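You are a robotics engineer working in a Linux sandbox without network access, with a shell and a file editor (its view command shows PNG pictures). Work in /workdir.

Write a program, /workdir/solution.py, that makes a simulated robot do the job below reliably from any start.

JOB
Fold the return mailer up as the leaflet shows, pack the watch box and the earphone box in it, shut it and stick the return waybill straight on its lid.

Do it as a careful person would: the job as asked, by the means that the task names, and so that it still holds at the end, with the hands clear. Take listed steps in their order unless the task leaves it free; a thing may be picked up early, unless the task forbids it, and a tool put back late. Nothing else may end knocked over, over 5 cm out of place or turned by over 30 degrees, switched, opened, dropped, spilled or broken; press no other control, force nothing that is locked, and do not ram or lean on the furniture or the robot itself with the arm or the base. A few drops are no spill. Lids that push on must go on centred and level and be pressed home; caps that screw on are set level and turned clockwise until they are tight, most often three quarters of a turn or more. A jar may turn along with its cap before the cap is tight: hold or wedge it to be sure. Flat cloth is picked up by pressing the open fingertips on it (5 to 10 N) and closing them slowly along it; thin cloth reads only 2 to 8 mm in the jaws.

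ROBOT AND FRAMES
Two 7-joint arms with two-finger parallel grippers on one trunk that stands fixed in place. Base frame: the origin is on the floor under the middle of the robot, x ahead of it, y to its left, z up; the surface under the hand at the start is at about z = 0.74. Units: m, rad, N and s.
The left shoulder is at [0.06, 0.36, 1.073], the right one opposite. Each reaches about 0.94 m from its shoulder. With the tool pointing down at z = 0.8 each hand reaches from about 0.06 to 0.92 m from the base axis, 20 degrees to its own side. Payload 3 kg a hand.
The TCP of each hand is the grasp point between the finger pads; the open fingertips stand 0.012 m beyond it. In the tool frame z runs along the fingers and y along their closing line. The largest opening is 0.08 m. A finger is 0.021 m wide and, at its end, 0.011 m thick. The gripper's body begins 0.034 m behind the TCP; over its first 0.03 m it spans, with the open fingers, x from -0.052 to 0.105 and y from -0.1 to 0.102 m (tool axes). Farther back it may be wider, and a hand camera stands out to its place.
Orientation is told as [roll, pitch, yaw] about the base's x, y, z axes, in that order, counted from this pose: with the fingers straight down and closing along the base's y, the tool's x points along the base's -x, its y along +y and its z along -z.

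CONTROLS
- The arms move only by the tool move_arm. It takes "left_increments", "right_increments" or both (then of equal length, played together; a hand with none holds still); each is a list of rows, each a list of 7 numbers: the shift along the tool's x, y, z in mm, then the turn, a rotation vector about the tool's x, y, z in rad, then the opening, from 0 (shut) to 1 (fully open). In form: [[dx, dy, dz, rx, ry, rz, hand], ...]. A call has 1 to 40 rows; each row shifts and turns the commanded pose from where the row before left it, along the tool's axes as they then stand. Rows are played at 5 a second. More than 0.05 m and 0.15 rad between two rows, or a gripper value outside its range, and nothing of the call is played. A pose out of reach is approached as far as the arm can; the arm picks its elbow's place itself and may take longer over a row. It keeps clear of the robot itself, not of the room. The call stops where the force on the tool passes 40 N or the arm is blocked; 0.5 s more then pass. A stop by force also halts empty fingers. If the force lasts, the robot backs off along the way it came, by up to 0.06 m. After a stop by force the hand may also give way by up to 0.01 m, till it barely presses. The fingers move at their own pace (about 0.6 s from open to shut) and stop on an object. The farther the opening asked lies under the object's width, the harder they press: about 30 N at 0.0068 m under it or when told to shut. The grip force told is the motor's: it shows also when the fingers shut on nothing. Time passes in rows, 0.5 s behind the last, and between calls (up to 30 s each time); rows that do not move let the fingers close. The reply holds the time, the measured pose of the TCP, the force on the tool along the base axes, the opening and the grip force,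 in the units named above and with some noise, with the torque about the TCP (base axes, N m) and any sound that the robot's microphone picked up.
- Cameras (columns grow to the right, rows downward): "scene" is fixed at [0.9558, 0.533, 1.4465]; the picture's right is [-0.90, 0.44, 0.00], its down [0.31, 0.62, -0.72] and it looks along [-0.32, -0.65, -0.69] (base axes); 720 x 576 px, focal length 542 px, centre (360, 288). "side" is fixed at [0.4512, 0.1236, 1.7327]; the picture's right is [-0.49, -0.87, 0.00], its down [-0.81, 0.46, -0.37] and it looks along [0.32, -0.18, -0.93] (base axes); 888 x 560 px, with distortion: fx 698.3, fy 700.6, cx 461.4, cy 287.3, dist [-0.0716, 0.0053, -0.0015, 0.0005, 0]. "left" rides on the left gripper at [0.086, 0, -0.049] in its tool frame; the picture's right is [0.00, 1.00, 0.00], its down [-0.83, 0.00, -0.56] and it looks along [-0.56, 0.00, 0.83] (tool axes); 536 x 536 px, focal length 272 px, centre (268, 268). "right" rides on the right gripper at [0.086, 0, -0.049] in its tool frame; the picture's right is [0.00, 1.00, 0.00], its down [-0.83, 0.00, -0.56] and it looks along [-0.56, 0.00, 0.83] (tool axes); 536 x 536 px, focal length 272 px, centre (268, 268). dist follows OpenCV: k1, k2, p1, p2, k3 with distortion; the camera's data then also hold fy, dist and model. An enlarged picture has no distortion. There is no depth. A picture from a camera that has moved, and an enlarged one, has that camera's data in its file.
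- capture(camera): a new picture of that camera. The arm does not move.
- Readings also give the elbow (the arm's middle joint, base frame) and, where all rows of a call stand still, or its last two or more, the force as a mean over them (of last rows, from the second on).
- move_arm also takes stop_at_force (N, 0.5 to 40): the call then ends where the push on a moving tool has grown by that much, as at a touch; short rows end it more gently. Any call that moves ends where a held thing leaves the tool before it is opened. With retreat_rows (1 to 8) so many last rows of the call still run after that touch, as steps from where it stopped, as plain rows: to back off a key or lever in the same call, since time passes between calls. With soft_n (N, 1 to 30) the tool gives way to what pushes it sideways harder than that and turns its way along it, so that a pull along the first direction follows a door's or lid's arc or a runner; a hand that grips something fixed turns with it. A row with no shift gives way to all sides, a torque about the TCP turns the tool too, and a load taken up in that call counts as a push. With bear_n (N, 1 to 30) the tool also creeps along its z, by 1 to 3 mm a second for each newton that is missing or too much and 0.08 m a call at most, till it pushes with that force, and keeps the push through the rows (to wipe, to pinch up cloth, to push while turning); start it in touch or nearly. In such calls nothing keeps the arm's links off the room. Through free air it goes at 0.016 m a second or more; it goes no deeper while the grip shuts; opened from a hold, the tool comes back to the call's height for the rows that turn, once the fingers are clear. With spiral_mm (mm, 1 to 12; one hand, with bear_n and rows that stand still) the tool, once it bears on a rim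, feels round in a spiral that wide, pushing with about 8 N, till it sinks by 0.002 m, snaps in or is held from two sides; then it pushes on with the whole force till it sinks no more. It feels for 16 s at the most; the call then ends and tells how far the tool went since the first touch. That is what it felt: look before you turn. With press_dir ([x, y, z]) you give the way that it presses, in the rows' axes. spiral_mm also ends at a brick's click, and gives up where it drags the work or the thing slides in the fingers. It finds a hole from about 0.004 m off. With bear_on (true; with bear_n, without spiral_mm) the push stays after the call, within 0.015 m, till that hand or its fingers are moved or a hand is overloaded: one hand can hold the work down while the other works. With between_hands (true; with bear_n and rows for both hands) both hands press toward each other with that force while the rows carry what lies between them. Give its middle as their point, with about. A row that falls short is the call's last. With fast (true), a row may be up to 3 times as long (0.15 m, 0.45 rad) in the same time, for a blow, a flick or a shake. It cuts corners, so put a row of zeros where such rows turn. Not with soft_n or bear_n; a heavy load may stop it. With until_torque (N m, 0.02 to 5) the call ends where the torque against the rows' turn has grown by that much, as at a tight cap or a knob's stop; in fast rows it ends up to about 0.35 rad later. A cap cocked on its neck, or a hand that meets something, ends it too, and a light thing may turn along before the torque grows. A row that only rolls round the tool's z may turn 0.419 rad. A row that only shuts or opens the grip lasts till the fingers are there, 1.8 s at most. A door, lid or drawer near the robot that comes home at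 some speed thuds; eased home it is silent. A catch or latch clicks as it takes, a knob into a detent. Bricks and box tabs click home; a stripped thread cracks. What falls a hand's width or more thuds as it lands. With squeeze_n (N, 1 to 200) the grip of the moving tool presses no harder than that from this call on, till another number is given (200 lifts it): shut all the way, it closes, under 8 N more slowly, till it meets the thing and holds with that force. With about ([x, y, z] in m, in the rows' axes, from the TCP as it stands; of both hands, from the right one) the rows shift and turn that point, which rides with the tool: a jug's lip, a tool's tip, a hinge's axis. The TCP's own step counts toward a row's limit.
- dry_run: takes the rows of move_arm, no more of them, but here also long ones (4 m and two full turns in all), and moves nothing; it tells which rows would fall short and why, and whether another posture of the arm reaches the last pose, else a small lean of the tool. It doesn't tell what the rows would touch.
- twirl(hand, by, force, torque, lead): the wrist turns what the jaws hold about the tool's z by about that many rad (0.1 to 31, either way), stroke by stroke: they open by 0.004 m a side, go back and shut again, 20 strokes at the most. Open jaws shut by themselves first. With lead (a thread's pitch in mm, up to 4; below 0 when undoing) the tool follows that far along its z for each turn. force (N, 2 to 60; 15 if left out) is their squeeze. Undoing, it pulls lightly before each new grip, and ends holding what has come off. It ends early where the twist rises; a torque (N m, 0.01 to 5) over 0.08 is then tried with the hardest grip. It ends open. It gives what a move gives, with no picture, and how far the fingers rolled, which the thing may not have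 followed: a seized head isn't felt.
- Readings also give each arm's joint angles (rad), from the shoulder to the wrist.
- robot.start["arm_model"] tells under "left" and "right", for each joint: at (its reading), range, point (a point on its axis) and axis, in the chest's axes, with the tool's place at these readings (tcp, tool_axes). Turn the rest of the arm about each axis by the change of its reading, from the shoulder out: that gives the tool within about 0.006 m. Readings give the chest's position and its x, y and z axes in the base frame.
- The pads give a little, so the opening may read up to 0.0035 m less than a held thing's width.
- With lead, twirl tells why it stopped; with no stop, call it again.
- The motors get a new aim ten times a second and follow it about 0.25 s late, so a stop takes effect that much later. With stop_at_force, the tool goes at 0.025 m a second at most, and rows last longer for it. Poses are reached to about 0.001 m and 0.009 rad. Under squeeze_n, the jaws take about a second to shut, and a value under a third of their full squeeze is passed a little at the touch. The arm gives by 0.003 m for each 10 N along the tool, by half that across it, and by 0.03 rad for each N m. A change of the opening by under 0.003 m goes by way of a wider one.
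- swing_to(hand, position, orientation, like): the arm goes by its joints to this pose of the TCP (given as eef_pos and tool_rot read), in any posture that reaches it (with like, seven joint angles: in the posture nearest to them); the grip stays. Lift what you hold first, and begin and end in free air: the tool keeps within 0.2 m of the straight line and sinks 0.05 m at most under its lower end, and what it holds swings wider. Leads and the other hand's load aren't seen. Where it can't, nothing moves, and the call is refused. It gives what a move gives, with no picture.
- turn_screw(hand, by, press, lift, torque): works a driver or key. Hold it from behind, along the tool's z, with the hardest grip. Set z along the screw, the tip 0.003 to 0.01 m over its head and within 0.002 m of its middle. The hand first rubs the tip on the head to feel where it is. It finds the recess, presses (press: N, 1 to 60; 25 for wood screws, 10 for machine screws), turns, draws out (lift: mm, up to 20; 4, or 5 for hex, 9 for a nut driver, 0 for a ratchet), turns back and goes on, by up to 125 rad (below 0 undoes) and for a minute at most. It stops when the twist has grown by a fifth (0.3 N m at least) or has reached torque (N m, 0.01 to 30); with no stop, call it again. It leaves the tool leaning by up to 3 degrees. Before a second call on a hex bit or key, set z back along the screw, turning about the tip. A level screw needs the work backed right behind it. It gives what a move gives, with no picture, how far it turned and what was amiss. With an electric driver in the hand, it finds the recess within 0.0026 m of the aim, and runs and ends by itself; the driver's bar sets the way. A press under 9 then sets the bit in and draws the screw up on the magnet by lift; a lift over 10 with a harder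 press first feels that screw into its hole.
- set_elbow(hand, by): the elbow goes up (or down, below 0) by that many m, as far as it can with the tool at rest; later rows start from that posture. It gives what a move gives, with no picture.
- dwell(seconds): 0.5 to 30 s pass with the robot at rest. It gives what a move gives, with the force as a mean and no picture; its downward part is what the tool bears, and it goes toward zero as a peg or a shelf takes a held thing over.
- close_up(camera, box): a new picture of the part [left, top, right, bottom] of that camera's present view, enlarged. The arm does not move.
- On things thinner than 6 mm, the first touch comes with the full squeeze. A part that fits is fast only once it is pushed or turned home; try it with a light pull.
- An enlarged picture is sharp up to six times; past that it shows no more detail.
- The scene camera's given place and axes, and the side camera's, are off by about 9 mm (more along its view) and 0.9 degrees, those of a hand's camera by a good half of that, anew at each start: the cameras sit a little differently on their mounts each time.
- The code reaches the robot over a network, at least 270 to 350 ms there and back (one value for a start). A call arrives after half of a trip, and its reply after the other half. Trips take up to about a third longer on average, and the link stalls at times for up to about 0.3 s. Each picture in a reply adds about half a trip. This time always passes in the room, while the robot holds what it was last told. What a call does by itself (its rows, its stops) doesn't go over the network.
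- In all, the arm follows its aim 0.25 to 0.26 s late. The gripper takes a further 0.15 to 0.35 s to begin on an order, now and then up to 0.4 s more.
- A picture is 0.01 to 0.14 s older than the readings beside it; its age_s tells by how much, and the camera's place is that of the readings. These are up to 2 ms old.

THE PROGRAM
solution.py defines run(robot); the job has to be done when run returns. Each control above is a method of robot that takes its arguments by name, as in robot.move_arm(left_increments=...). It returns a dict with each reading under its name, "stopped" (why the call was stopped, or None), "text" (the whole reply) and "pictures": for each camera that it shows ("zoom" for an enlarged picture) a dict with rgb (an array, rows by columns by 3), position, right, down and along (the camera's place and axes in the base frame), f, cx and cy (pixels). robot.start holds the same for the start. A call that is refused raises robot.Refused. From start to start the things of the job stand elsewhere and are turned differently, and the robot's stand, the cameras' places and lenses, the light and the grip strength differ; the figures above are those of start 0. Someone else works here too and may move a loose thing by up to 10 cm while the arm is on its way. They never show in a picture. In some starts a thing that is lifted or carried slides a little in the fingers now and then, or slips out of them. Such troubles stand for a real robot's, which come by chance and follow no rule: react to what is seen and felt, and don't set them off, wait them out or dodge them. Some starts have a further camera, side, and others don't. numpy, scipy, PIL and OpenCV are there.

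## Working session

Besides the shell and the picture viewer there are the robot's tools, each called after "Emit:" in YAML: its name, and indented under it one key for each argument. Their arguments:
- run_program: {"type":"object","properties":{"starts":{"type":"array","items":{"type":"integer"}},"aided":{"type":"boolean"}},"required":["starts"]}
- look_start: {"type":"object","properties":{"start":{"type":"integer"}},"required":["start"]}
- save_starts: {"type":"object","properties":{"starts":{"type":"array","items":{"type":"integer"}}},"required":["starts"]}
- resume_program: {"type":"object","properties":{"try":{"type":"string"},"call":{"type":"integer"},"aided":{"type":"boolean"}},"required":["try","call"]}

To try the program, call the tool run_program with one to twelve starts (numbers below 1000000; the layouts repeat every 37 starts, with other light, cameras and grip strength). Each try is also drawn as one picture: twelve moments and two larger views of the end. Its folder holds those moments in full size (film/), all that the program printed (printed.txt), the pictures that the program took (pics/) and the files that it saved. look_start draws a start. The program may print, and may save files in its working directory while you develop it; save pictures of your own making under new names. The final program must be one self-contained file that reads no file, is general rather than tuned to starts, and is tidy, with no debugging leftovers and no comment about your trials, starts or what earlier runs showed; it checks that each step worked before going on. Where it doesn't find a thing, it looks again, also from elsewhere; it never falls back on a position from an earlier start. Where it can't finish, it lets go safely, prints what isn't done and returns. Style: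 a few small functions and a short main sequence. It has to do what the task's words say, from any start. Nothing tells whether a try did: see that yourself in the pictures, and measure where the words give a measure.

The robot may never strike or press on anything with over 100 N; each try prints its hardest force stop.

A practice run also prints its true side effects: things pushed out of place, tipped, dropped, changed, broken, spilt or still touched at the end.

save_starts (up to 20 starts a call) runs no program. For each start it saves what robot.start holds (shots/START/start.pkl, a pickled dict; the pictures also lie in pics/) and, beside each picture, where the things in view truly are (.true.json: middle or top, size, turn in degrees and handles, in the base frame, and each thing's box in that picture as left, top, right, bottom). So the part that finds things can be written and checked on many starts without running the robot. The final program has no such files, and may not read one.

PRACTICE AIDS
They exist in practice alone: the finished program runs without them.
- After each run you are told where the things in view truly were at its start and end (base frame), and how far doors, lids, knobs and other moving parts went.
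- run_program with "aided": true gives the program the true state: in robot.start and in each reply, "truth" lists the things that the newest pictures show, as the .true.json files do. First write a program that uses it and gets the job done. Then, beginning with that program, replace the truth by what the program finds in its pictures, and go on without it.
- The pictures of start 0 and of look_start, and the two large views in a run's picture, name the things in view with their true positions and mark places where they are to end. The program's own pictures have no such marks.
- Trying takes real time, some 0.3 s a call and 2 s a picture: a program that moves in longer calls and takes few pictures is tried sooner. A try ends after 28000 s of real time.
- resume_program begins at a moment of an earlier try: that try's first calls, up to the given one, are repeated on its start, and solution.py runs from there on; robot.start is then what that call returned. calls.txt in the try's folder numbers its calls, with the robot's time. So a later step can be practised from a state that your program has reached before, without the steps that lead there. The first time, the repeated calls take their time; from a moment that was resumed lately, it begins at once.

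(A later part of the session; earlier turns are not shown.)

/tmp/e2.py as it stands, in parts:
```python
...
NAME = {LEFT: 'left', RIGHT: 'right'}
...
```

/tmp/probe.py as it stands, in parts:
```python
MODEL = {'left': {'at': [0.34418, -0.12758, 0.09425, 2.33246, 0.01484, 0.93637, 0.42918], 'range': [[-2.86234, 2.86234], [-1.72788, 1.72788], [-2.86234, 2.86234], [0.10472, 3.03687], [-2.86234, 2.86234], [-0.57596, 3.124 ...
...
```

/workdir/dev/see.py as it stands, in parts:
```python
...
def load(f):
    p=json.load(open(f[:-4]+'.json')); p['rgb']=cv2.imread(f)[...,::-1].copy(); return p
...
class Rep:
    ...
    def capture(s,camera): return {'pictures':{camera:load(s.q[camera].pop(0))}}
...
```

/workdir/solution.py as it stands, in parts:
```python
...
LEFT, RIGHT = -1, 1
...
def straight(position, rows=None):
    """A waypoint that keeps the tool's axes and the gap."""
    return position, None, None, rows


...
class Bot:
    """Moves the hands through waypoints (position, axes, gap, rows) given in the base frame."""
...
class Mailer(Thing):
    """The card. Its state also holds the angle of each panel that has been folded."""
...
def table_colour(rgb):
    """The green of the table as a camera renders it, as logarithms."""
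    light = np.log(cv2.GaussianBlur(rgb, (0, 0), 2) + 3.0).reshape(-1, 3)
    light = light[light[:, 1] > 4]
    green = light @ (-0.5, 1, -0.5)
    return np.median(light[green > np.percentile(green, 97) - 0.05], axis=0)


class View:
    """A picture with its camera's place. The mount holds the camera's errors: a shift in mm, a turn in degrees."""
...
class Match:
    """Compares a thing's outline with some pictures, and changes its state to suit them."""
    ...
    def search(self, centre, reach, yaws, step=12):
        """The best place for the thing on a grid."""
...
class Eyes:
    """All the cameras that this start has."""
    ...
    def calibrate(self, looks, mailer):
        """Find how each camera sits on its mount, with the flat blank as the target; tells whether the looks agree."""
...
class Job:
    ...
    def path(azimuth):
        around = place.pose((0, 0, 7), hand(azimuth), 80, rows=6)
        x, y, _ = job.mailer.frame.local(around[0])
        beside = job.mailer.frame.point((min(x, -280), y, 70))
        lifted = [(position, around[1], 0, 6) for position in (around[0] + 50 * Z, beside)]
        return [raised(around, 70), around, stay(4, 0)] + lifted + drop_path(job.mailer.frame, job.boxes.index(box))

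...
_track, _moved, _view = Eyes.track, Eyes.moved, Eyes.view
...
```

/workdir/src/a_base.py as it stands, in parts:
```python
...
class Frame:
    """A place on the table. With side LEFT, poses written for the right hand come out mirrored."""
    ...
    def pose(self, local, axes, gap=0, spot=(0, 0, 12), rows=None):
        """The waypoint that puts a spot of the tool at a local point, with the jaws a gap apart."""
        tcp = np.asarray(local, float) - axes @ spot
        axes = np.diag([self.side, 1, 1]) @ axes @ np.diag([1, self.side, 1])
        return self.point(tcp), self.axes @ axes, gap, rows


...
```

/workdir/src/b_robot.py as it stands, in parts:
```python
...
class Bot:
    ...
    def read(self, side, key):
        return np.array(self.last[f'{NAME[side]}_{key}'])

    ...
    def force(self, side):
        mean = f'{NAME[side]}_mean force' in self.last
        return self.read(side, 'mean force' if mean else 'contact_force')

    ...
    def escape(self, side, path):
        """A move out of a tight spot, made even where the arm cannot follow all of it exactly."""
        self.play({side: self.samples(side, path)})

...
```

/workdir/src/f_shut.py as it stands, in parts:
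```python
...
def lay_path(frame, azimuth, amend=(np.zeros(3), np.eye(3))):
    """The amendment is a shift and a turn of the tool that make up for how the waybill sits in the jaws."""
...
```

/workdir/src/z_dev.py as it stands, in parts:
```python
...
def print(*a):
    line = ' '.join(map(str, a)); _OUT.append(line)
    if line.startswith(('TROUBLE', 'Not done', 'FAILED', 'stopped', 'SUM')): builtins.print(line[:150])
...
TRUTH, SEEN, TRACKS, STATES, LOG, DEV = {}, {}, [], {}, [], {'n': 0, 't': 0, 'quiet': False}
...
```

View /tmp/a.png

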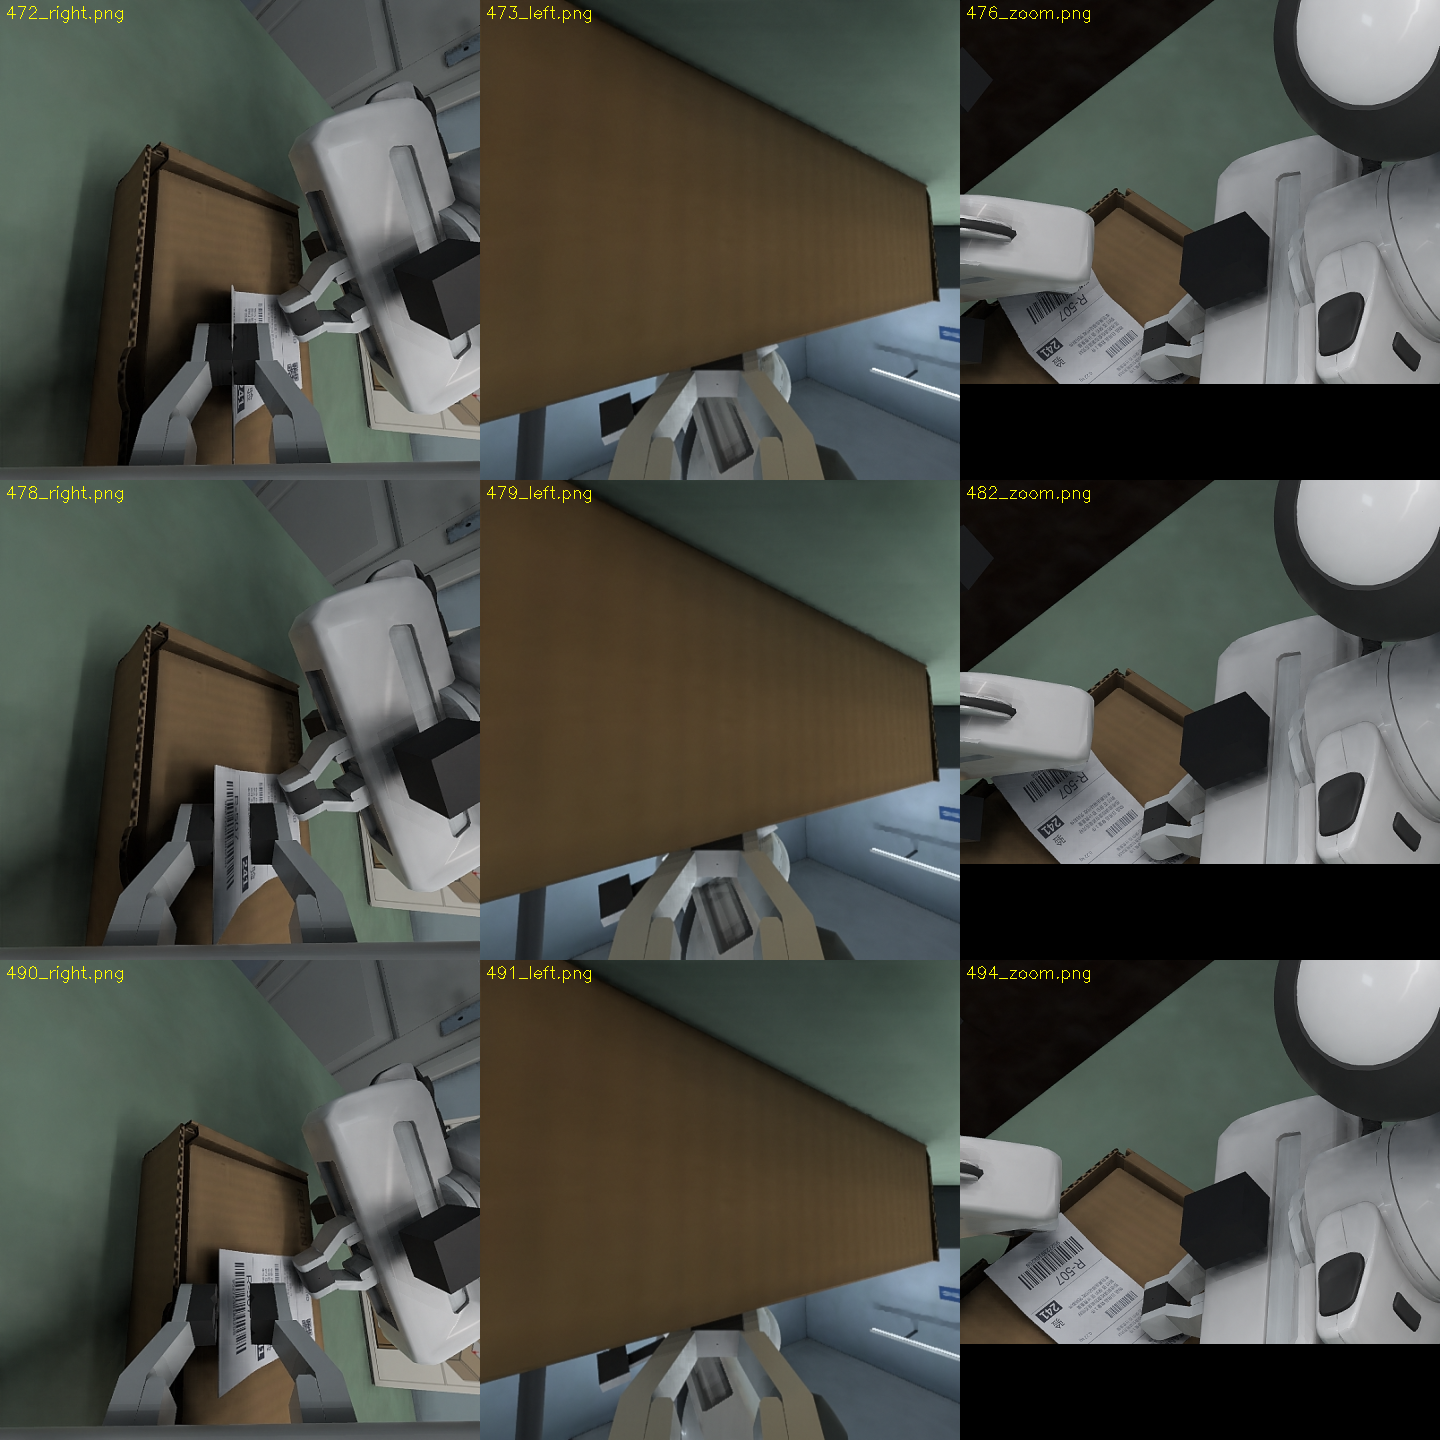

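```bash
cd /workdir && cat > dev/probe_head.py <<'EOF'
def setup(robot):
    robot.start.setdefault('arm_model', MODEL); bot = Bot(robot); bot.gap = {LEFT: 0, RIGHT: 0}
    bot.aim[LEFT] = (bot.aim[LEFT][0] - (0, 0, 2.3), bot.aim[LEFT][1])
    def shot(tag, cams=('right', 'scene')):
        for cam in cams:
            r = robot.capture(camera=cam)
            for t in r.get('truth') or []:
                if t['name'] in ('return waybill', 'return mailer'): TRUTH[t['name']] = t
        builtins.print(tag, [(t['centre'], t['yaw'], t['tilt']) for n, t in sorted(TRUTH.items())], *[f'{bot.pose(s)[0] - (0, 0, 740)} {bot.force(s)}' for s in NAME])
    return bot, shot
EOF
cat > dev/mkprobe.sh <<'EOF'
python3 - "$1" <<'EOP'
import pickle,sys
m=pickle.load(open('/workdir/shots/27/start.pkl','rb'))['arm_model']
open('/tmp/probe.py','w').write(f'MODEL = {m!r}\n'+open('/workdir/dev/probe_head.py').read()+open(sys.argv[1]).read())
EOP
./mk probe=/tmp/probe.py
EOF
cat > /tmp/p1.py <<'EOF'
def run(robot):
    bot, shot = setup(robot); p = bot.aim[RIGHT][0] - (0, 0, 1)
    bot.escape(RIGHT, [(p + d, None, gap, rows) for d, gap, rows in (((0, 0, 0), 14, 4), ((-8, 0, 3), 14, 3), ((-45, 0, 4), 14, 10), ((-70, 0, 79), 24, 5))])
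    shot('out')
    bot.escape(LEFT, [straight(bot.aim[LEFT][0] + up * Z + left * Y, 4) for up, left in ((20, 0), (100, 100))])
    shot('up')
EOF
sh dev/mkprobe.sh /tmp/p1.py
```

```text
(no output)
```

Emit:
resume_program:
  try: "072_start138"
  call: 421
  aided: true

```text
start 138: the program ran to its end; ended at 1069 s after 6 calls; force stops 0; side effects: none; picture: runs/074_start138/film.png
truly, at the start (base frame, m): return mailer middle [0.437, -0.061, 0.741], turned -91.0 degrees; watch box middle [0.523, 0.268, 0.749], turned 73.0 degrees; return mailer inside top [0.441, -0.061, 0.743], turned -91.0 degrees; earphone box middle [0.721, 0.178, 0.749], turned -1.0 degrees; return waybill middle [0.441, -0.419, 0.815], turned -56.0 degrees; return mailer right inner wall middle [0.434, -0.265, 0.741], turned to 0.0 degrees (shut 90.0, open 0.0); label feeder middle [0.467, -0.401, 0.777], turned -56.0 degrees; return mailer right wall top middle [0.434, -0.231, 0.741], turned to 0.0 degrees (shut 90.0, open 0.0); return mailer right back ear middle [0.526, -0.19, 0.741], turned to 0.0 degrees (shut 90.0, open 0.0); return mailer right outer wall middle [0.435, -0.196, 0.741], turned to 0.0 degrees (shut 90.0, open 0.0); return mailer right lid wing middle [0.62, -0.179, 0.741], turned to 0.0 degrees (shut 90.0, open 0.0); return mailer right front ear middle [0.343, -0.187, 0.741], turned to 0.0 degrees (shut 90.0, open 0.0); return mailer back wall middle [0.53, -0.063, 0.741], turned to -0.0 degrees (shut 90.0, open 0.0); return mailer lid middle [0.621, -0.064, 0.741], turned to -0.0 degrees (shut 90.0, open 0.0); return mailer front wall middle [0.344, -0.06, 0.741], turned to 0.0 degrees (shut 90.0, open 0.0); return mailer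 left lid wing middle [0.624, 0.051, 0.741], turned to 0.0 degrees (shut 90.0, open 0.0)
truly, at the end (base frame, m): return mailer middle [0.506, -0.087, 0.741], turned -90.0 degrees; return waybill middle [0.502, -0.086, 0.804], turned -92.0 degrees; return mailer left wall top middle [0.506, 0.013, 0.805], turned to 81.2 degrees (shut 90.0, open 0.0); return mailer front wall middle [0.442, -0.088, 0.773], turned to 84.2 degrees (shut 90.0, open 0.0); return mailer tuck flap middle [0.447, -0.088, 0.772], turned to 88.5 degrees (shut 90.0, open 0.0); return mailer left inner wall middle [0.506, 0.009, 0.775], turned to 98.1 degrees (shut 90.0, open 0.0); return mailer left outer wall middle [0.506, 0.016, 0.773], turned to 89.6 degrees (shut 90.0, open 0.0); return mailer lid middle [0.507, -0.087, 0.802], turned to 91.0 degrees (shut 90.0, open 0.0); return mailer left front ear middle [0.469, 0.013, 0.774], turned to 89.5 degrees (shut 90.0, open 0.0); return mailer right wall top middle [0.507, -0.187, 0.805], turned to 81.6 degrees (shut 90.0, open 0.0); return mailer back wall middle [0.567, -0.087, 0.773], turned to 91.2 degrees (shut 90.0, open 0.0); return mailer right lid wing middle [0.507, -0.179, 0.779], turned to 91.2 degrees (shut 90.0, open 0.0); return mailer right inner wall middle [0.507, -0.184, 0.774], turned to 97.7 degrees (shut 90.0, open 0.0); return mailer right outer wall middle [0.507, -0.191, 0.773], turned to 89.6 degrees (shut 90.0, open 0.0); label feeder middle [0.467, -0.401, 0.777], turned -56.0 degrees; leaflet middle [0.916, -0.033, 0.873], turned -88.0 degrees
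truly, parts that move: return mailer right inner wall turns from 90 (shut) to 0 (open) degrees: 0 at the start, 0 to 97.7 on the way, 97.7 at the end; return mailer right wall top turns from 90 (shut) to 0 (open) degrees: 0 at the start, 0 to 81.6 on the way, 81.6 at the end; return mailer right back ear turns from 90 (shut) to 0 (open) degrees: 0 at the start, 0 to 0 on the way, 0 at the end; return mailer right outer wall turns from 90 (shut) to 0 (open) degrees: 0 at the start, 0 to 89.6 on the way, 89.6 at the end; return mailer right lid wing turns from 90 (shut) to 0 (open) degrees: 0 at the start, 0 to 91.2 on the way, 91.2 at the end; return mailer right front ear turns from 90 (shut) to 0 (open) degrees: 0 at the start, 0 to 0 on the way, 0 at the end; return mailer back wall turns from 90 (shut) to 0 (open) degrees: -0 at the start, -0 to 91.2 on the way, 91.2 at the end; return mailer lid turns from 90 (shut) to 0 (open) degrees: -0 at the start, -0 to 91 on the way, 91 at the end
out [([0.506, -0.087, 0.741], -90.0, 0), ([0.502, -0.086, 0.805], -92.0, 1)] [538.4 -66.4  80.9] [-0.1  0.5 10.5] [395.9 -83.  165.7] [-0.4  0.1 -0.1]
up [([0.506, -0.087, 0.741], -90.0, 0), ([0.502, -0.086, 0.804], -92.0, 2)] [536.2  32.5 177. ] [ 0.2  0.4 -0.4] [396.3 -82.9 165.5] [-0.4  0.4 -0.5]
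```

```bash
cd /workdir && ./mk && cat > dev/off.py <<'EOF'
# offline vision on the pictures of a final-build run
import sys,glob,json,cv2,numpy as np; sys.path.insert(0,'/workdir')
import solution as S
from builtins import print
def pic(f):
    d=json.load(open(f[:-3]+'json')); d['rgb']=cv2.imread(f)[...,::-1].copy(); return d
class Off:
    def __init__(s,run):
        s.files=sorted(glob.glob(f'/workdir/runs/{run}/pics/*.png'),key=lambda f:int(f.split('/')[-1].split('_')[0])); s.looks=[]
        for f in s.files:
            n,c=f.split('/')[-1][:-4].split('_')
            if c=='scene': s.looks.append((int(n),{}))
            if s.looks: s.looks[-1][1][c]=f
        e=s.e=S.Eyes.__new__(S.Eyes); first=s.looks[0][1]
        e.tables={c:S.table_colour(pic(f)['rgb']) for c,f in first.items()}; e.mounts={c:np.zeros(6) for c in first}
        s.m=S.Mailer('mailer',('card','table')); k=int(s.looks[0][0]==0)
        L=[s.views(s.looks[i][0]) for i in (k,k+1)]; e.views=L[1]
        s.m.state=S.Match(L[0]+L[1],s.m).search((560,0),(240,330),np.arange(-180,180,10),15)
        S._track(e,s.m); e.calibrate(L,s.m)
    def views(s,n):
        return [S.View(c,pic(f),s.e.tables[c],s.e.mounts[c],np.array([[0,0,-1e4,1.]])) for c,f in dict(s.looks)[n].items()]
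    def shut(s,x,y):
        st=dict(x=x,y=y,yaw=-90,front=88,back=90,lid=91,tuck=88)
        for h in (-1,1):
            for k,v in {'outer':90,'top':79,'inner':101,'front ear':90,'back ear':90,'wing':95}.items(): st[k,h]=v; s.m.rigid.add((k,h))
        s.m.state=st
    def fit(s,n):
        s.e.views=s.views(n); S._track(s.e,s.m); return {k:round(float(v),1) for k,v in s.m.state.items() if isinstance(k,str)}
if __name__=='__main__':
    o=Off(sys.argv[1]); print(o.m.state); o.shut(500,-80)
    for n in sys.argv[2:]: print(n,o.fit(int(n)))
EOF
python3 dev/off.py 072_start138 426 431 443 448 458 463 470; python3 - <<'EOF'
import cv2,numpy as np
a=cv2.imread('/workdir/runs/072_start138/pics/445_left.png')[300:536,200:400]; b=cv2.imread('/workdir/runs/072_start138/pics/459_right.png')[300:536,60:260]; c=cv2.imread('/workdir/runs/072_start138/pics/449_right.png')[300:536,160:360]
cv2.imwrite('/tmp/a.png',cv2.resize(np.hstack([a,c,b]),None,fx=2.5,fy=2.5,interpolation=cv2.INTER_CUBIC))
EOF
```

```text
{'x': np.float64(436.5786646792657), 'y': np.float64(-61.160951044213775), 'yaw': np.float64(-90.85687959372211)}
426 {'x': 500.0, 'y': -85.2, 'yaw': -90.3, 'front': 87.4, 'back': 91.8, 'lid': 91.0, 'tuck': 89.2}
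431 {'x': 499.9, 'y': -84.8, 'yaw': -90.4, 'front': 86.6, 'back': 92.2, 'lid': 91.5, 'tuck': 89.3}
443 {'x': 499.0, 'y': -85.5, 'yaw': -90.3, 'front': 84.8, 'back': 92.4, 'lid': 91.5, 'tuck': 89.3}
448 {'x': 498.1, 'y': -85.2, 'yaw': -90.8, 'front': 84.8, 'back': 92.6, 'lid': 91.5, 'tuck': 89.3}
458 {'x': 480.5, 'y': -85.1, 'yaw': -89.6, 'front': 90.4, 'back': 91.7, 'lid': 91.5, 'tuck': 89.3}
463 {'x': 481.2, 'y': -81.3, 'yaw': -89.9, 'front': 90.9, 'back': 91.6, 'lid': 90.2, 'tuck': 89.3}
470 {'x': 485.2, 'y': -81.4, 'yaw': -89.6, 'front': 91.8, 'back': 87.7, 'lid': 91.7, 'tuck': 89.3}
```

View /tmp/a.png

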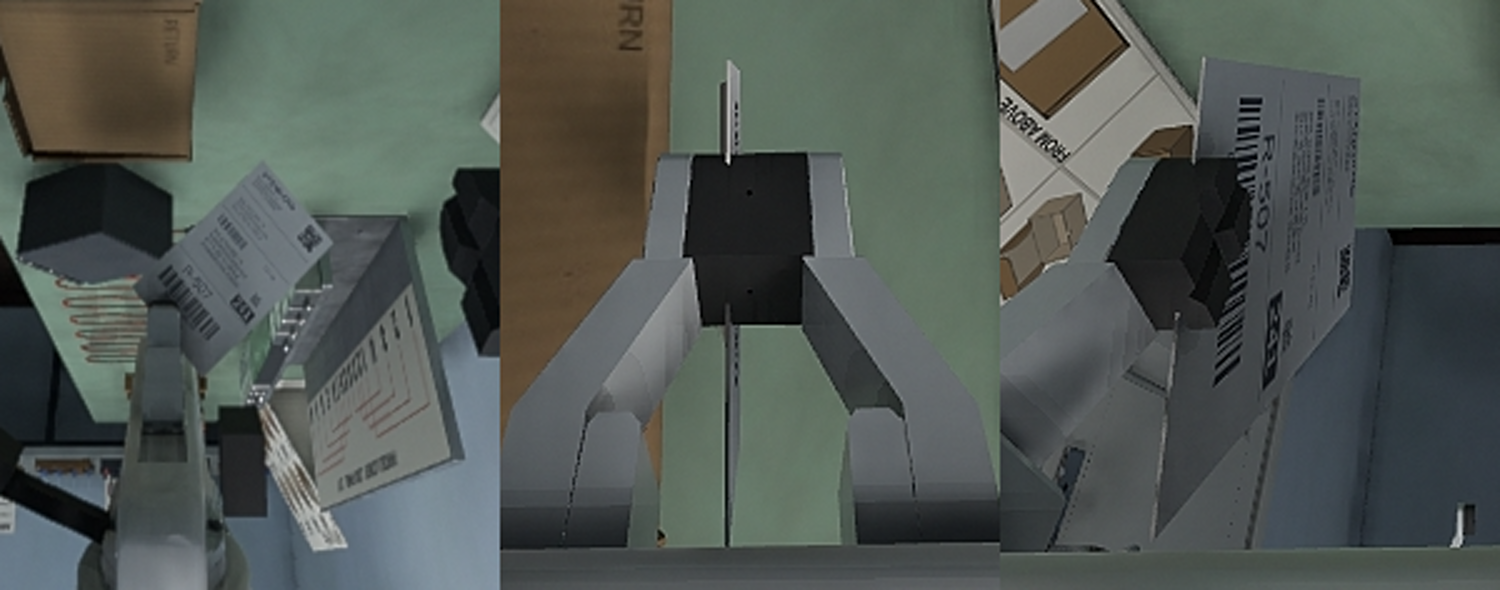

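```bash
cd /workdir && cat > /tmp/p1.py <<'EOF'
def run(robot):
    bot, shot = setup(robot); lay = lay_path(Frame(499, -85, -90.5), 180); d = bot.aim[RIGHT][0] - (0, 0, 1) - lay[-6][0]; builtins.print('offset', d)
    path = [(p + d, None, gap, rows) for p, _, gap, rows in lay[-4:]]
    bot.escape(RIGHT, path)
    shot('out')
    bot.escape(LEFT, [straight(bot.aim[LEFT][0] + up * Z + left * Y, 4) for up, left in ((20, 0), (100, 100))])
    shot('up')
EOF
sh dev/mkprobe.sh /tmp/p1.py; grep -h -A3 -E "pinned \| (R|L)[a-z]+=[0-9]+ .*lid=|laid" runs/071_*/dev.txt | grep -E "pinned|laid" | sed -E 's/\|.*\| M/ M/' | cut -c1-120
```

```text
  1217s pinned  M [501.  -9.   0.] -89.0 0 | F 8.0 1.0 w 80.0 0.5
  1227s laid  M [506. -11.   0.] -90.0 0 | F 1.0 1.0 w 80.0 24.4
  1239s pinned  M [498. -49.   0.] -91.0 0 | F 11.0 5.0 w 80.2 0.6
  1249s laid  M [503. -51.   0.] -92.0 0 | F 1.0 0.0 w 80.2 24.3
  1303s pinned  M [504.  67.   0.] -87.0 0 | F 9.0 2.0 w 79.9 0.0
  1313s laid  M [511.  65.   0.] -90.0 0 | F 1.0 2.0 w 79.9 24.4
  1310s pinned  M [508. -39.   0.] -92.0 0 | F 8.0 3.0 w 79.9 0.3
  1321s laid  M [509. -39.   0.] -93.0 0 | F 1.0 2.0 w 79.9 23.5
  1129s pinned  M [515. -96.   0.] -91.0 0 | F 9.0 15.0 w 0.0 0.4
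  1140s laid  M [516. -96.   0.] -90.0 0 | F 1.0 0.0 w 0.0 24.2
  1249s pinned  M [ 467. -126.    0.] -90.0 0 | F 9.0 16.0 w 0.0 0.5
  1260s laid  M [ 467. -126.    0.] -90.0 0 | F 1.0 0.0 w 0.0 24.4
  1209s pinned  M [ 500. -111.    0.] -91.0 0 | F 9.0 7.0 w 79.9 0.2
  1219s laid  M [ 501. -111.    0.] -91.0 0 | F 0.0 1.0 w 79.9 23.9
  1165s pinned  M [499.   1.   0.] -89.0 0 | F 13.0 8.0 w 80.1 0.6
  1176s laid  M [504.   0.   0.] -89.0 0 | F 1.0 1.0 w 80.0 23.4
  1201s pinned  M [ 506. -113.    0.] -90.0 0 | F 10.0 17.0 w 0.0 0.4
  1211s laid  M [ 507. -113.    0.] -90.0 0 | F 1.0 0.0 w 0.0 24.1
  1406s pinned  M [463.  16.   0.] -91.0 0 | F 11.0 1.0 w 79.7 0.3
  1419s laid  M [467.  15.   0.] -93.0 0 | F 1.0 0.0 w 79.7 24.1
  1226s pinned  M [ 500. -116.    0.] -90.0 0 | F 10.0 3.0 w 79.9 0.5
  1237s laid  M [ 501. -116.    0.] -90.0 0 | F 1.0 1.0 w 79.9 24.3
  1096s pinned  M [502. -99.   0.] -90.0 0 | F 9.0 6.0 w 80.2 0.4
  1106s laid  M [504. -99.   0.] -91.0 0 | F 1.0 0.0 w 80.2 24.5
```

Emit:
resume_program:
  try: "072_start138"
  call: 421
  aided: true

```text
start 138: the program ran to its end; ended at 1068 s after 6 calls; force stops 0; side effects: none; picture: runs/075_start138/film.png
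truly, at the start (base frame, m): return mailer middle [0.437, -0.061, 0.741], turned -91.0 degrees; watch box middle [0.523, 0.268, 0.749], turned 73.0 degrees; return mailer inside top [0.441, -0.061, 0.743], turned -91.0 degrees; earphone box middle [0.721, 0.178, 0.749], turned -1.0 degrees; return waybill middle [0.441, -0.419, 0.815], turned -56.0 degrees; return mailer right inner wall middle [0.434, -0.265, 0.741], turned to 0.0 degrees (shut 90.0, open 0.0); label feeder middle [0.467, -0.401, 0.777], turned -56.0 degrees; return mailer right wall top middle [0.434, -0.231, 0.741], turned to 0.0 degrees (shut 90.0, open 0.0); return mailer right back ear middle [0.526, -0.19, 0.741], turned to 0.0 degrees (shut 90.0, open 0.0); return mailer right outer wall middle [0.435, -0.196, 0.741], turned to 0.0 degrees (shut 90.0, open 0.0); return mailer right lid wing middle [0.62, -0.179, 0.741], turned to 0.0 degrees (shut 90.0, open 0.0); return mailer right front ear middle [0.343, -0.187, 0.741], turned to 0.0 degrees (shut 90.0, open 0.0); return mailer back wall middle [0.53, -0.063, 0.741], turned to -0.0 degrees (shut 90.0, open 0.0); return mailer lid middle [0.621, -0.064, 0.741], turned to -0.0 degrees (shut 90.0, open 0.0); return mailer front wall middle [0.344, -0.06, 0.741], turned to 0.0 degrees (shut 90.0, open 0.0); return mailer left lid wing middle [0.624, 0.051, 0.741], turned to 0.0 degrees (shut 90.0, open 0.0)
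truly, at the end (base frame, m): return mailer middle [0.507, -0.087, 0.741], turned -89.0 degrees; return waybill middle [0.502, -0.085, 0.804], turned -91.0 degrees; return mailer left wall top middle [0.506, 0.013, 0.805], turned to 81.2 degrees (shut 90.0, open 0.0); return mailer front wall middle [0.443, -0.088, 0.773], turned to 86.8 degrees (shut 90.0, open 0.0); return mailer left inner wall middle [0.506, 0.009, 0.775], turned to 98.1 degrees (shut 90.0, open 0.0); return mailer left outer wall middle [0.506, 0.016, 0.773], turned to 89.6 degrees (shut 90.0, open 0.0); return mailer tuck flap middle [0.448, -0.088, 0.772], turned to 88.5 degrees (shut 90.0, open 0.0); return mailer lid middle [0.507, -0.087, 0.802], turned to 91.0 degrees (shut 90.0, open 0.0); return mailer right wall top middle [0.507, -0.187, 0.805], turned to 81.6 degrees (shut 90.0, open 0.0); return mailer back wall middle [0.567, -0.087, 0.773], turned to 91.2 degrees (shut 90.0, open 0.0); return mailer right lid wing middle [0.508, -0.179, 0.779], turned to 91.2 degrees (shut 90.0, open 0.0); return mailer right inner wall middle [0.507, -0.184, 0.774], turned to 97.7 degrees (shut 90.0, open 0.0); return mailer right outer wall middle [0.507, -0.191, 0.773], turned to 89.6 degrees (shut 90.0, open 0.0); label feeder middle [0.467, -0.401, 0.777], turned -56.0 degrees; leaflet middle [0.916, -0.033, 0.873], turned -88.0 degrees
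truly, parts that move: return mailer right inner wall turns from 90 (shut) to 0 (open) degrees: 0 at the start, 0 to 97.7 on the way, 97.7 at the end; return mailer right wall top turns from 90 (shut) to 0 (open) degrees: 0 at the start, 0 to 81.6 on the way, 81.6 at the end; return mailer right back ear turns from 90 (shut) to 0 (open) degrees: 0 at the start, 0 to 0 on the way, 0 at the end; return mailer right outer wall turns from 90 (shut) to 0 (open) degrees: 0 at the start, 0 to 89.6 on the way, 89.6 at the end; return mailer right lid wing turns from 90 (shut) to 0 (open) degrees: 0 at the start, 0 to 91.2 on the way, 91.2 at the end; return mailer right front ear turns from 90 (shut) to 0 (open) degrees: 0 at the start, 0 to 0 on the way, 0 at the end; return mailer back wall turns from 90 (shut) to 0 (open) degrees: -0 at the start, -0 to 91.2 on the way, 91.2 at the end; return mailer lid turns from 90 (shut) to 0 (open) degrees: -0 at the start, -0 to 91 on the way, 91 at the end
offset [ 1.9  1.5 -1.2]
out [([0.507, -0.087, 0.741], -89.0, 0), ([0.502, -0.085, 0.805], -91.0, 1)] [538.5 -66.4  80.9] [0.  0.2 9.8] [404.3 -83.1 174.1] [-0.4  0.1 -0.1]
up [([0.507, -0.087, 0.741], -89.0, 0), ([0.502, -0.085, 0.804], -91.0, 2)] [536.2  32.6 177.2] [ 0.1  0.2 -0.4] [404.6 -83.  174. ] [-0.3  0.4 -0.5]
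```

```bash
cd /workdir && ./mk final=1 && cmp solution.py bak/final_072.py && echo same; ls; ls -d */072* 072* 2>/dev/null | head -30
```

```text
same
bak
dev
mk
pics
runs
shots
solution.py
src
start0
runs/072_start121
runs/072_start124
runs/072_start125
runs/072_start128
runs/072_start129
runs/072_start130
runs/072_start133
runs/072_start134
runs/072_start136
runs/072_start138
runs/072_start140
runs/072_start144
```

```bash
cd /workdir && cat src/f_shut.py; cat src/m.py
```

```text
def make_room(job, box):
    """Take the tray to where the hands can get at its lid, and where the left arm passes that on its way to a box."""
    x, shoulder = np.clip(505, job.edge + 55, job.edge + 185), job.bot.arm[LEFT].points[1]
    lane = np.interp(x + 95, (shoulder[0], box.frame.x), (shoulder[1], box.frame.y))
    carry(job, LEFT, find_way(job, x, (-150, np.clip(lane - 270, -135, 40 - 4.5 * (x - 505))), rim(oblong(380, 300))))
    let_go(job)


def drop_path(frame, layer):
    """The first box goes on the base and the second across it, with the hand tilted clear of the lid."""
    point, azimuth, tilt = (((0, 5, 31), -90, 0), ((0, -7, 69), 180, -25))[layer]
    *onward, drop = [frame.pose(at, hand(azimuth, 0, tilt * part), 0, (0, 0, 9))
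                     for at, part in (((-280, -5, 65), 0), ((-190, -35, 110), 0.6), ((0, -22, 110), 1), (point, 1))]
    return onward + [raised(drop, 15, 5), raised(drop, 0, 4), stay(2)]


def fetch_path(job, box):
    """Down on a box with the left hand, up and out beside the tray; the hand faces the way that suits it better."""
    def path(azimuth):
        around = place.pose((0, 0, 7), hand(azimuth), 80, rows=6)
        x, y, _ = job.mailer.frame.local(around[0])
        beside = job.mailer.frame.point((min(x, -280), y, 70))
        lifted = [(position, around[1], 0, 6) for position in (around[0] + 50 * Z, beside)]
        return [raised(around, 70), around, stay(4, 0)] + lifted + drop_path(job.mailer.frame, job.boxes.index(box))

    def cost(path):
        return awkwardness(job, LEFT, path[1]) / 100 - job.bot.best_posture(LEFT, path)[0]
    place = find(job, box)
    return min(path(0), path(180), key=cost)


def draw_nearer(job, box, waypoint):
    """Draw a box toward the shoulder under the fingertips if it lies too far out for a grip; tells whether it did."""
    position, axes, _, _ = waypoint
    out = job.bot.arm[LEFT].outward(position)
    excess = max(length(out) - 760, beyond_back(job, position + HAND_OUTLINE @ axes.T) - 5)
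    if excess > 0:
        top = Frame(*position[:2], 0, z=TABLE + box.size[2])
        path = press_down(top, 0, 0, hand(np.degrees(np.arctan2(out[1], out[0])), 35), 20)
        near = path[-2][0] - out / out[0] * (excess + 15)
        path += [straight(near, 15), straight(near + 80 * Z, 6)]
        approach(job, box, {LEFT: path}, 270)
        job.bot.move({LEFT: path})
    return excess > 0


def pack(job, box):
    """Fetch a box with the left hand and set it in the tray."""
    if packed(job, box):
        return
    make_room(job, box)
    bot, path = job.bot, fetch_path(job, box)
    if draw_nearer(job, box, path[1]):
        path = fetch_path(job, box)
    approach(job, box, {LEFT: path}, 270)
    bot.move({LEFT: path[:3]})
    if abs(bot.width(LEFT) - box.size[1]) > 6:
        raise Trouble(f'the {box.name} is not in the jaws')
    job.load[LEFT] = [path[3], (path[1][0] + 2 * Z, None, 0, 6), stay(4, 80)]
    bot.move({LEFT: path[3:5]})
    path = bring(job, LEFT, partial(drop_path, layer=job.boxes.index(box)), 70)
    bot.move({LEFT: path}, step=30)
    NOTE(bot, 'lowered')
    job.load.clear()
    clear = job.mailer.frame.point((-60, -90, 200))
    bot.move({LEFT: [stay(4, box.size[1] + 8), straight(path[2][0], 6), straight(clear)]})


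def seen_at(job, thing, frame, turns):
    """A copy of a thing where the hands' cameras show it against the card near a frame, or None."""
    copy = Thing(thing.name, (thing.colour[0], 'card', 'table'), thing.size, z=frame.origin[2] - TABLE)
    copy.put(frame)
    match = Match(job.eyes.near(), copy)
    match.settle((60, 60), turns, 6)
    DEV_PACKED(job, copy)
    return copy if match.agreement() > 0.3 else None


def within(thing, frame, half_size):
    return (abs(frame.local(thing.solids()[0])[:, :2]) < half_size).all()


def packed(job, box):
    """Whether a box lies in the tray."""
    frame = find(job, job.mailer)
    inside = seen_at(job, box, frame.moved((0, 0, 3 + 18 * job.boxes.index(box))), range(-90, 90, 15))
    if inside and within(inside, frame, (105, 70)):
        box.state = inside.state
    return 'z' in box.state


def lid_frame(frame, pitch=-4):
    """Origin on the lid's crease, z up the lid, which is pitched from upright toward the front."""
    return frame.moved((0, 66, 64.3), pitch)


def fold_tuck(job):
    """Pinch the tuck flap from above and turn it down toward the front."""
    hold(job, LEFT)
    frame = find(job, job.mailer)

    def pinch(angle, gap=0, out=0, rows=None):
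        return lid_frame(frame).moved((0, 0, 120), angle).pose((55, 0, 36 + out), hand(180, 50), gap, rows=rows)
    path = [pinch(0, 60, 50), pinch(0, 60, 0, 4), stay(4, 0)]
    path += [pinch(angle) for angle in range(8, 97, 8)] + [stay(8)] + [pinch(angle) for angle in range(88, 47, -8)]
    job.bot.visit(RIGHT, path + [stay(3, 40), pinch(48, 40, 50)], 285)


def fold_wing(job, side):
    """One finger wraps the wing over, the other backs the lid; a squeeze makes the fold stay."""
    hold(job, -side, inset=60 * (side == LEFT))
    frame = find(job, job.mailer).on(side)

    def finger(x, y, gap, tilt, rows=None):
        return lid_frame(frame).pose((92 + x, y, 68), hand(180, 72, tilt), gap, (0, -gap / 2, 12), rows)
    over = [finger(*step, 2) for step in (
        (44, 14, 45, 17), (43, 0, 45, 17), (40, -11, 45, 20), (33, -23, 45, 23), (24, -31, 48, 25),
        (12, -36, 48, 25), (0, -37, 47, 22), (-12, -35, 42, 16), (-24, -28, 33, 10), (-30, -18, 22, 5))]
    flat = [finger(-31, -4.5, 6, 0, 4), stay(20, 0)]
    job.bot.visit(side, [finger(95, 28, 45, 17), finger(44, 28, 45, 17, 4)] + over + flat, 250)
    job.bot.move({side: [finger(-31, -10, 17, 0, 3)] + over[:4:-1] + [finger(60, -40, 60, 20, 6)]})


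def shut_lid(job):
    """With a finger on the lid and one on the tuck flap, bend the flap in and lead it down behind the front wall."""
    let_go(job)
    bot, side = job.bot, nearer_hand(find(job, job.mailer))
    frame = job.mailer.frame.on(side)

    def tips(pitch, bend, back, front):
        lid = lid_frame(frame.moved((0, -min(pitch / 3, 5), 0)), pitch)
        tuck = lid.moved((0, 0, 120), bend)
        return frame.local(lid.point((0, 1.5, 120 - back))), frame.local(tuck.point((0, 1.5, front)))

    def span(pitch, bend, back, rows):
        behind, ahead = tips(pitch, bend, back, 32)
        _, y, z = behind - ahead
        return frame.pose((behind + ahead) / 2, hand(0, 0, np.degrees(np.arctan2(z, y))), np.hypot(y, z), rows=rows)

    def push(pitch, rows):
        return frame.pose(tips(pitch, 90, 42, 0)[0], hand(0), 80, (0, -40, 12), rows)
    catch = span(6, 50, 13, 10)
    catch = [(catch[0] - 55 * catch[1][:, 2], *catch[1:]), catch, stay(2)]
    bend = [span(*step, 4) for step in ((7, 66, 20), (8, 85, 30), (9, 102, 38), (10, 114, 42))] + [stay(2)]
    lead = [span(pitch, 114, 42, 2) for pitch in range(14, 70, 5)] + [stay(2)]
    home = [push(70, 8), push(80, 5), push(90, 8), push(94, 4), stay(4)]
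    approach(job, job.mailer, {side: catch + bend + lead + home}, 245)
    bot.move({side: catch + bend})
    NOTE(bot, 'bent')
    bot.move({side: lead})
    NOTE(bot, 'entered')
    bot.move({side: home})
    bot.move({side: [raised(home[2], 15, 5), raised(home[2], 100)]})


def scoop(place, azimuth, angle, gap, rows=None, out=0, slope=SLOPE):
    """The pose whose lower finger bears the waybill's end, turned up by an angle about its first bend."""
    axes = hand(azimuth, 0, (90 - slope) * cos(azimuth)) @ turn(Y, 50)
    lower_pad = (0, -np.sign(axes[2, 1]) * gap / 2, -2)
    return place.pose((0, -20 - 31 * cos(angle) - out, 31 * sin(angle)), axes, gap, lower_pad, rows)


def peel_path(label, azimuth):
    """Get a finger under the waybill's jutting end, turn that up, pinch it and peel."""
    label = label.moved((0, 0, FEEDER))
    at = partial(scoop, label, azimuth)
    reach = [raised(at(0, 44, out=25), 30), at(-10, 44, 3, 25), at(-10, 44, 4)]
    lift = [at(angle, 42 - 0.44 * angle, 2) for angle in np.linspace(0, SLOPE, 5)]
    peel = [scoop(label.moved((0, -25, up)), azimuth, SLOPE, 0, rows) for up, rows in ((50, 10), (170, 6))]
    return reach + lift + [at(SLOPE, 0, 6), stay(4)] + peel


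def lay_path(frame, azimuth, amend=(np.zeros(3), np.eye(3))):
    """Lay the waybill down far end first and slide out. The amendment makes up for how it sits in the jaws."""
    def held(angle, up, gap=0, rows=2, out=0):
        place = frame.moved((0, 77.5 - 4 * (1 - angle / (SLOPE + 6)) - 71 * cos(angle), 66 + 71 * sin(angle) + up))
        position, axes, _, _ = scoop(place, azimuth, SLOPE, gap, out=out, slope=min(45 + angle / 2, SLOPE))
        return position + axes @ amend[0], axes @ amend[1], gap, rows
    down = [held(SLOPE + 6, 45), held(SLOPE + 6, 0, rows=6)] + [held(angle, 1) for angle in np.linspace(SLOPE, 0, 8)]
    return down + [stay(3), held(0, 1, 14, 4), held(0, 4, 14, 3, 8), held(0, 5, 14, 10, 45), held(0, 80, 24, 5, 70)]


def pin_path(frame, azimuth):
    """The left hand's way to press on the waybill's far end, leaning clear of the right hand."""
    gap, points = 80 * (azimuth == 0), ((-190, 95, 130), (-18, 38, 76), (-18, 38, 61))
    return [frame.pose(point, hand(125, -50), gap, (10, -0.56 * gap, 12), 8) for point in points] + [stay(3)]


def inspect_waybill(job):
    """Show the held waybill to the other hand's camera; gives the amendment for its lay path."""
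    bot, axes = job.bot, turn(X, 30) @ hand(180)
    x, y, z = bot.aim[LEFT][0] - (35, 220, 70)
    bot.go({RIGHT: [(np.array([x, y, z]), axes, 0, None)]}, 200)
    label = Pinched(job.waybill, Frame(x, y, 0, z=z, pitch=-60), x=51 * sin(50), y=51 * cos(50) - 2, yaw=-50)
    meant, match = label.frame, Match([view for view in job.eyes.look() if view.camera == NAME[LEFT]], label)
    match.fit(POSE, (4, 2.5, 1.5, 1))
    DEV_HELD(job, label, match)
    if match.agreement() < 0.5:
        if Match(job.eyes.views, job.waybill).agreement() > 0.6:
            job.load.clear()
            raise Trouble('the waybill has stayed on the feeder')
        label.put(meant)
    bot.move({RIGHT: [straight(np.array([x + 30, y - 110, z]))]})
    tool, back = label.jaws.axes.T @ axes, meant.axes @ label.frame.axes.T
    return (meant.origin - back @ label.frame.origin) @ tool, tool.T @ back @ tool


def stick_waybill(job):
    """Peel the waybill off and lay it on the lid. The other hand pins it while the glued finger slides out."""
    if job.waybill.state['z'] != FEEDER:
        return
    bot, frame, label = job.bot, find(job, job.mailer), find(job, job.waybill)
    azimuth = max((0, 180), key=lambda way: min(bot.best_posture(RIGHT, path)[0]
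                                                for path in (peel_path(label, way), lay_path(frame, way))))
    peel = peel_path(label, azimuth)
    approach(job, job.waybill, {RIGHT: peel}, 150)
    bot.move({RIGHT: peel[:-2]})
    NOTE(bot, 'pinched'); LAB(job, label)
    job.load[RIGHT] = peel[:-3:-1] + [peel[-4]] + peel[-5::-1]
    bot.move({RIGHT: peel[-2:]})
    lay = bring(job, RIGHT, partial(lay_path, azimuth=azimuth, amend=inspect_waybill(job)), 190)
    LAB(job, job.mailer.frame)
    bot.move({RIGHT: lay[:-4]})
    job.load.clear()
    job.waybill.state['z'] = 66
    with suppress(Trouble):
        bot.visit(LEFT, pin_path(job.mailer.frame, azimuth), 150)
    NOTE(bot, 'pinned'); LAB(job, job.mailer.frame)
    bot.escape(RIGHT, lay[-4:])
    bot.escape(LEFT, [straight(bot.aim[LEFT][0] + up * Z + left * Y, 4) for up, left in ((20, 0), (100, 100))])
    NOTE(bot, 'laid'); LAB(job, job.mailer.frame)


def stuck(job):
    """Whether the waybill lies straight on the lid."""
    lid = find(job, job.mailer).moved((0, 0, 66))
    label = seen_at(job, job.waybill, lid, range(-30, 31, 10))
    return bool(label) and abs(wrap(label.frame.yaw - lid.yaw)) < 8 and within(label, lid, (95, 68))


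def press_waybill(job):
    """Dab along the waybill with the fingertips."""
    lid = find(job, job.mailer).moved((0, 1.5, 66))
    dabs = [lid.pose((0, y, z), hand(0), 0, rows=rows) for y in (20, 40, 0, -20, -40)
            for z, rows in ((14 + 16 * (y == -40), 2), (-4.5, 4), (-4.5, 2), (14, 2))]
    path = [raised(dabs[0], 40)] + dabs + [raised(dabs[-1], 80)]
    approach(job, job.mailer, {RIGHT: path}, 150)
    job.bot.move({RIGHT: path})
    NOTE(job.bot, 'stuck'); LAB(job, lid)


def folded(folds, share=0.75):
    """A check that the pictures show some folds near the angles at which they should rest."""
    def check(job):
        find(job, job.mailer, folds)
        return all(job.mailer.state[fold] > share * angle for fold, angle in folds.items() if angle)
    return check


def steps(job):
    """Each step of the job as its name, its action and the check that it has worked."""
    yield 'finding the things', survey, None
    yield 'raising the front wall', raise_front_wall, folded({'front': 46})
    yield 'creasing the back wall', raise_back_wall, folded({'back': 32})
    yield 'raising the back wall', overbend_back_wall, folded({'back': 80, 'lid': 0})
    for side, name in NAME.items():
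        ears = {('front ear', side): 80, ('back ear', side): 80}
        yield f'folding the {name} ears', partial(fold_ears, side=side), folded(ears)
        yield f'raising the {name} wall', partial(raise_side_wall, side=side), folded({('outer', side): 42}, 0.6)
        yield f'locking the {name} wall', partial(roll_side_wall, side=side), partial(locked, side=side)
    for box in job.boxes:
        yield f'packing the {box.name}', partial(pack, box=box), partial(packed, box=box)
    yield 'folding the tuck flap', fold_tuck, folded({'tuck': 47})
    for side in (RIGHT, LEFT):
        yield f'folding the {NAME[side]} wing', partial(fold_wing, side=side), folded({('wing', side): 100})
    yield 'shutting the lid', shut_lid, folded({'lid': 90, 'tuck': 88}, 0.9)
    yield 'laying the waybill on the lid', stick_waybill, None
    yield 'pressing the waybill on', press_waybill, stuck


def attempt(job, name, action, check):
    """Do a step till its check says that it has worked, four times at the most."""
    for _ in range(4):
        try:
            action(job)
            if not check or check(job):
                return True
            print(f'{name}: it has not worked')
        except Trouble as trouble:
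            print(f'{name}: {trouble}')
            REPORT(job, trouble)
            back_off(job)
    return False


def run(robot):
    job = Job(robot)
    todo = DEV_START(job, list(steps(job)))
    while todo and DEV_STEP(job, todo[0][0]) and attempt(job, *todo[0]):
        todo.pop(0)
    back_off(job)
    with suppress(Trouble):
        park(job)
    if todo:
        print('Not done:', ', '.join(name for name, _, _ in todo))
    DEV_END(job)
```

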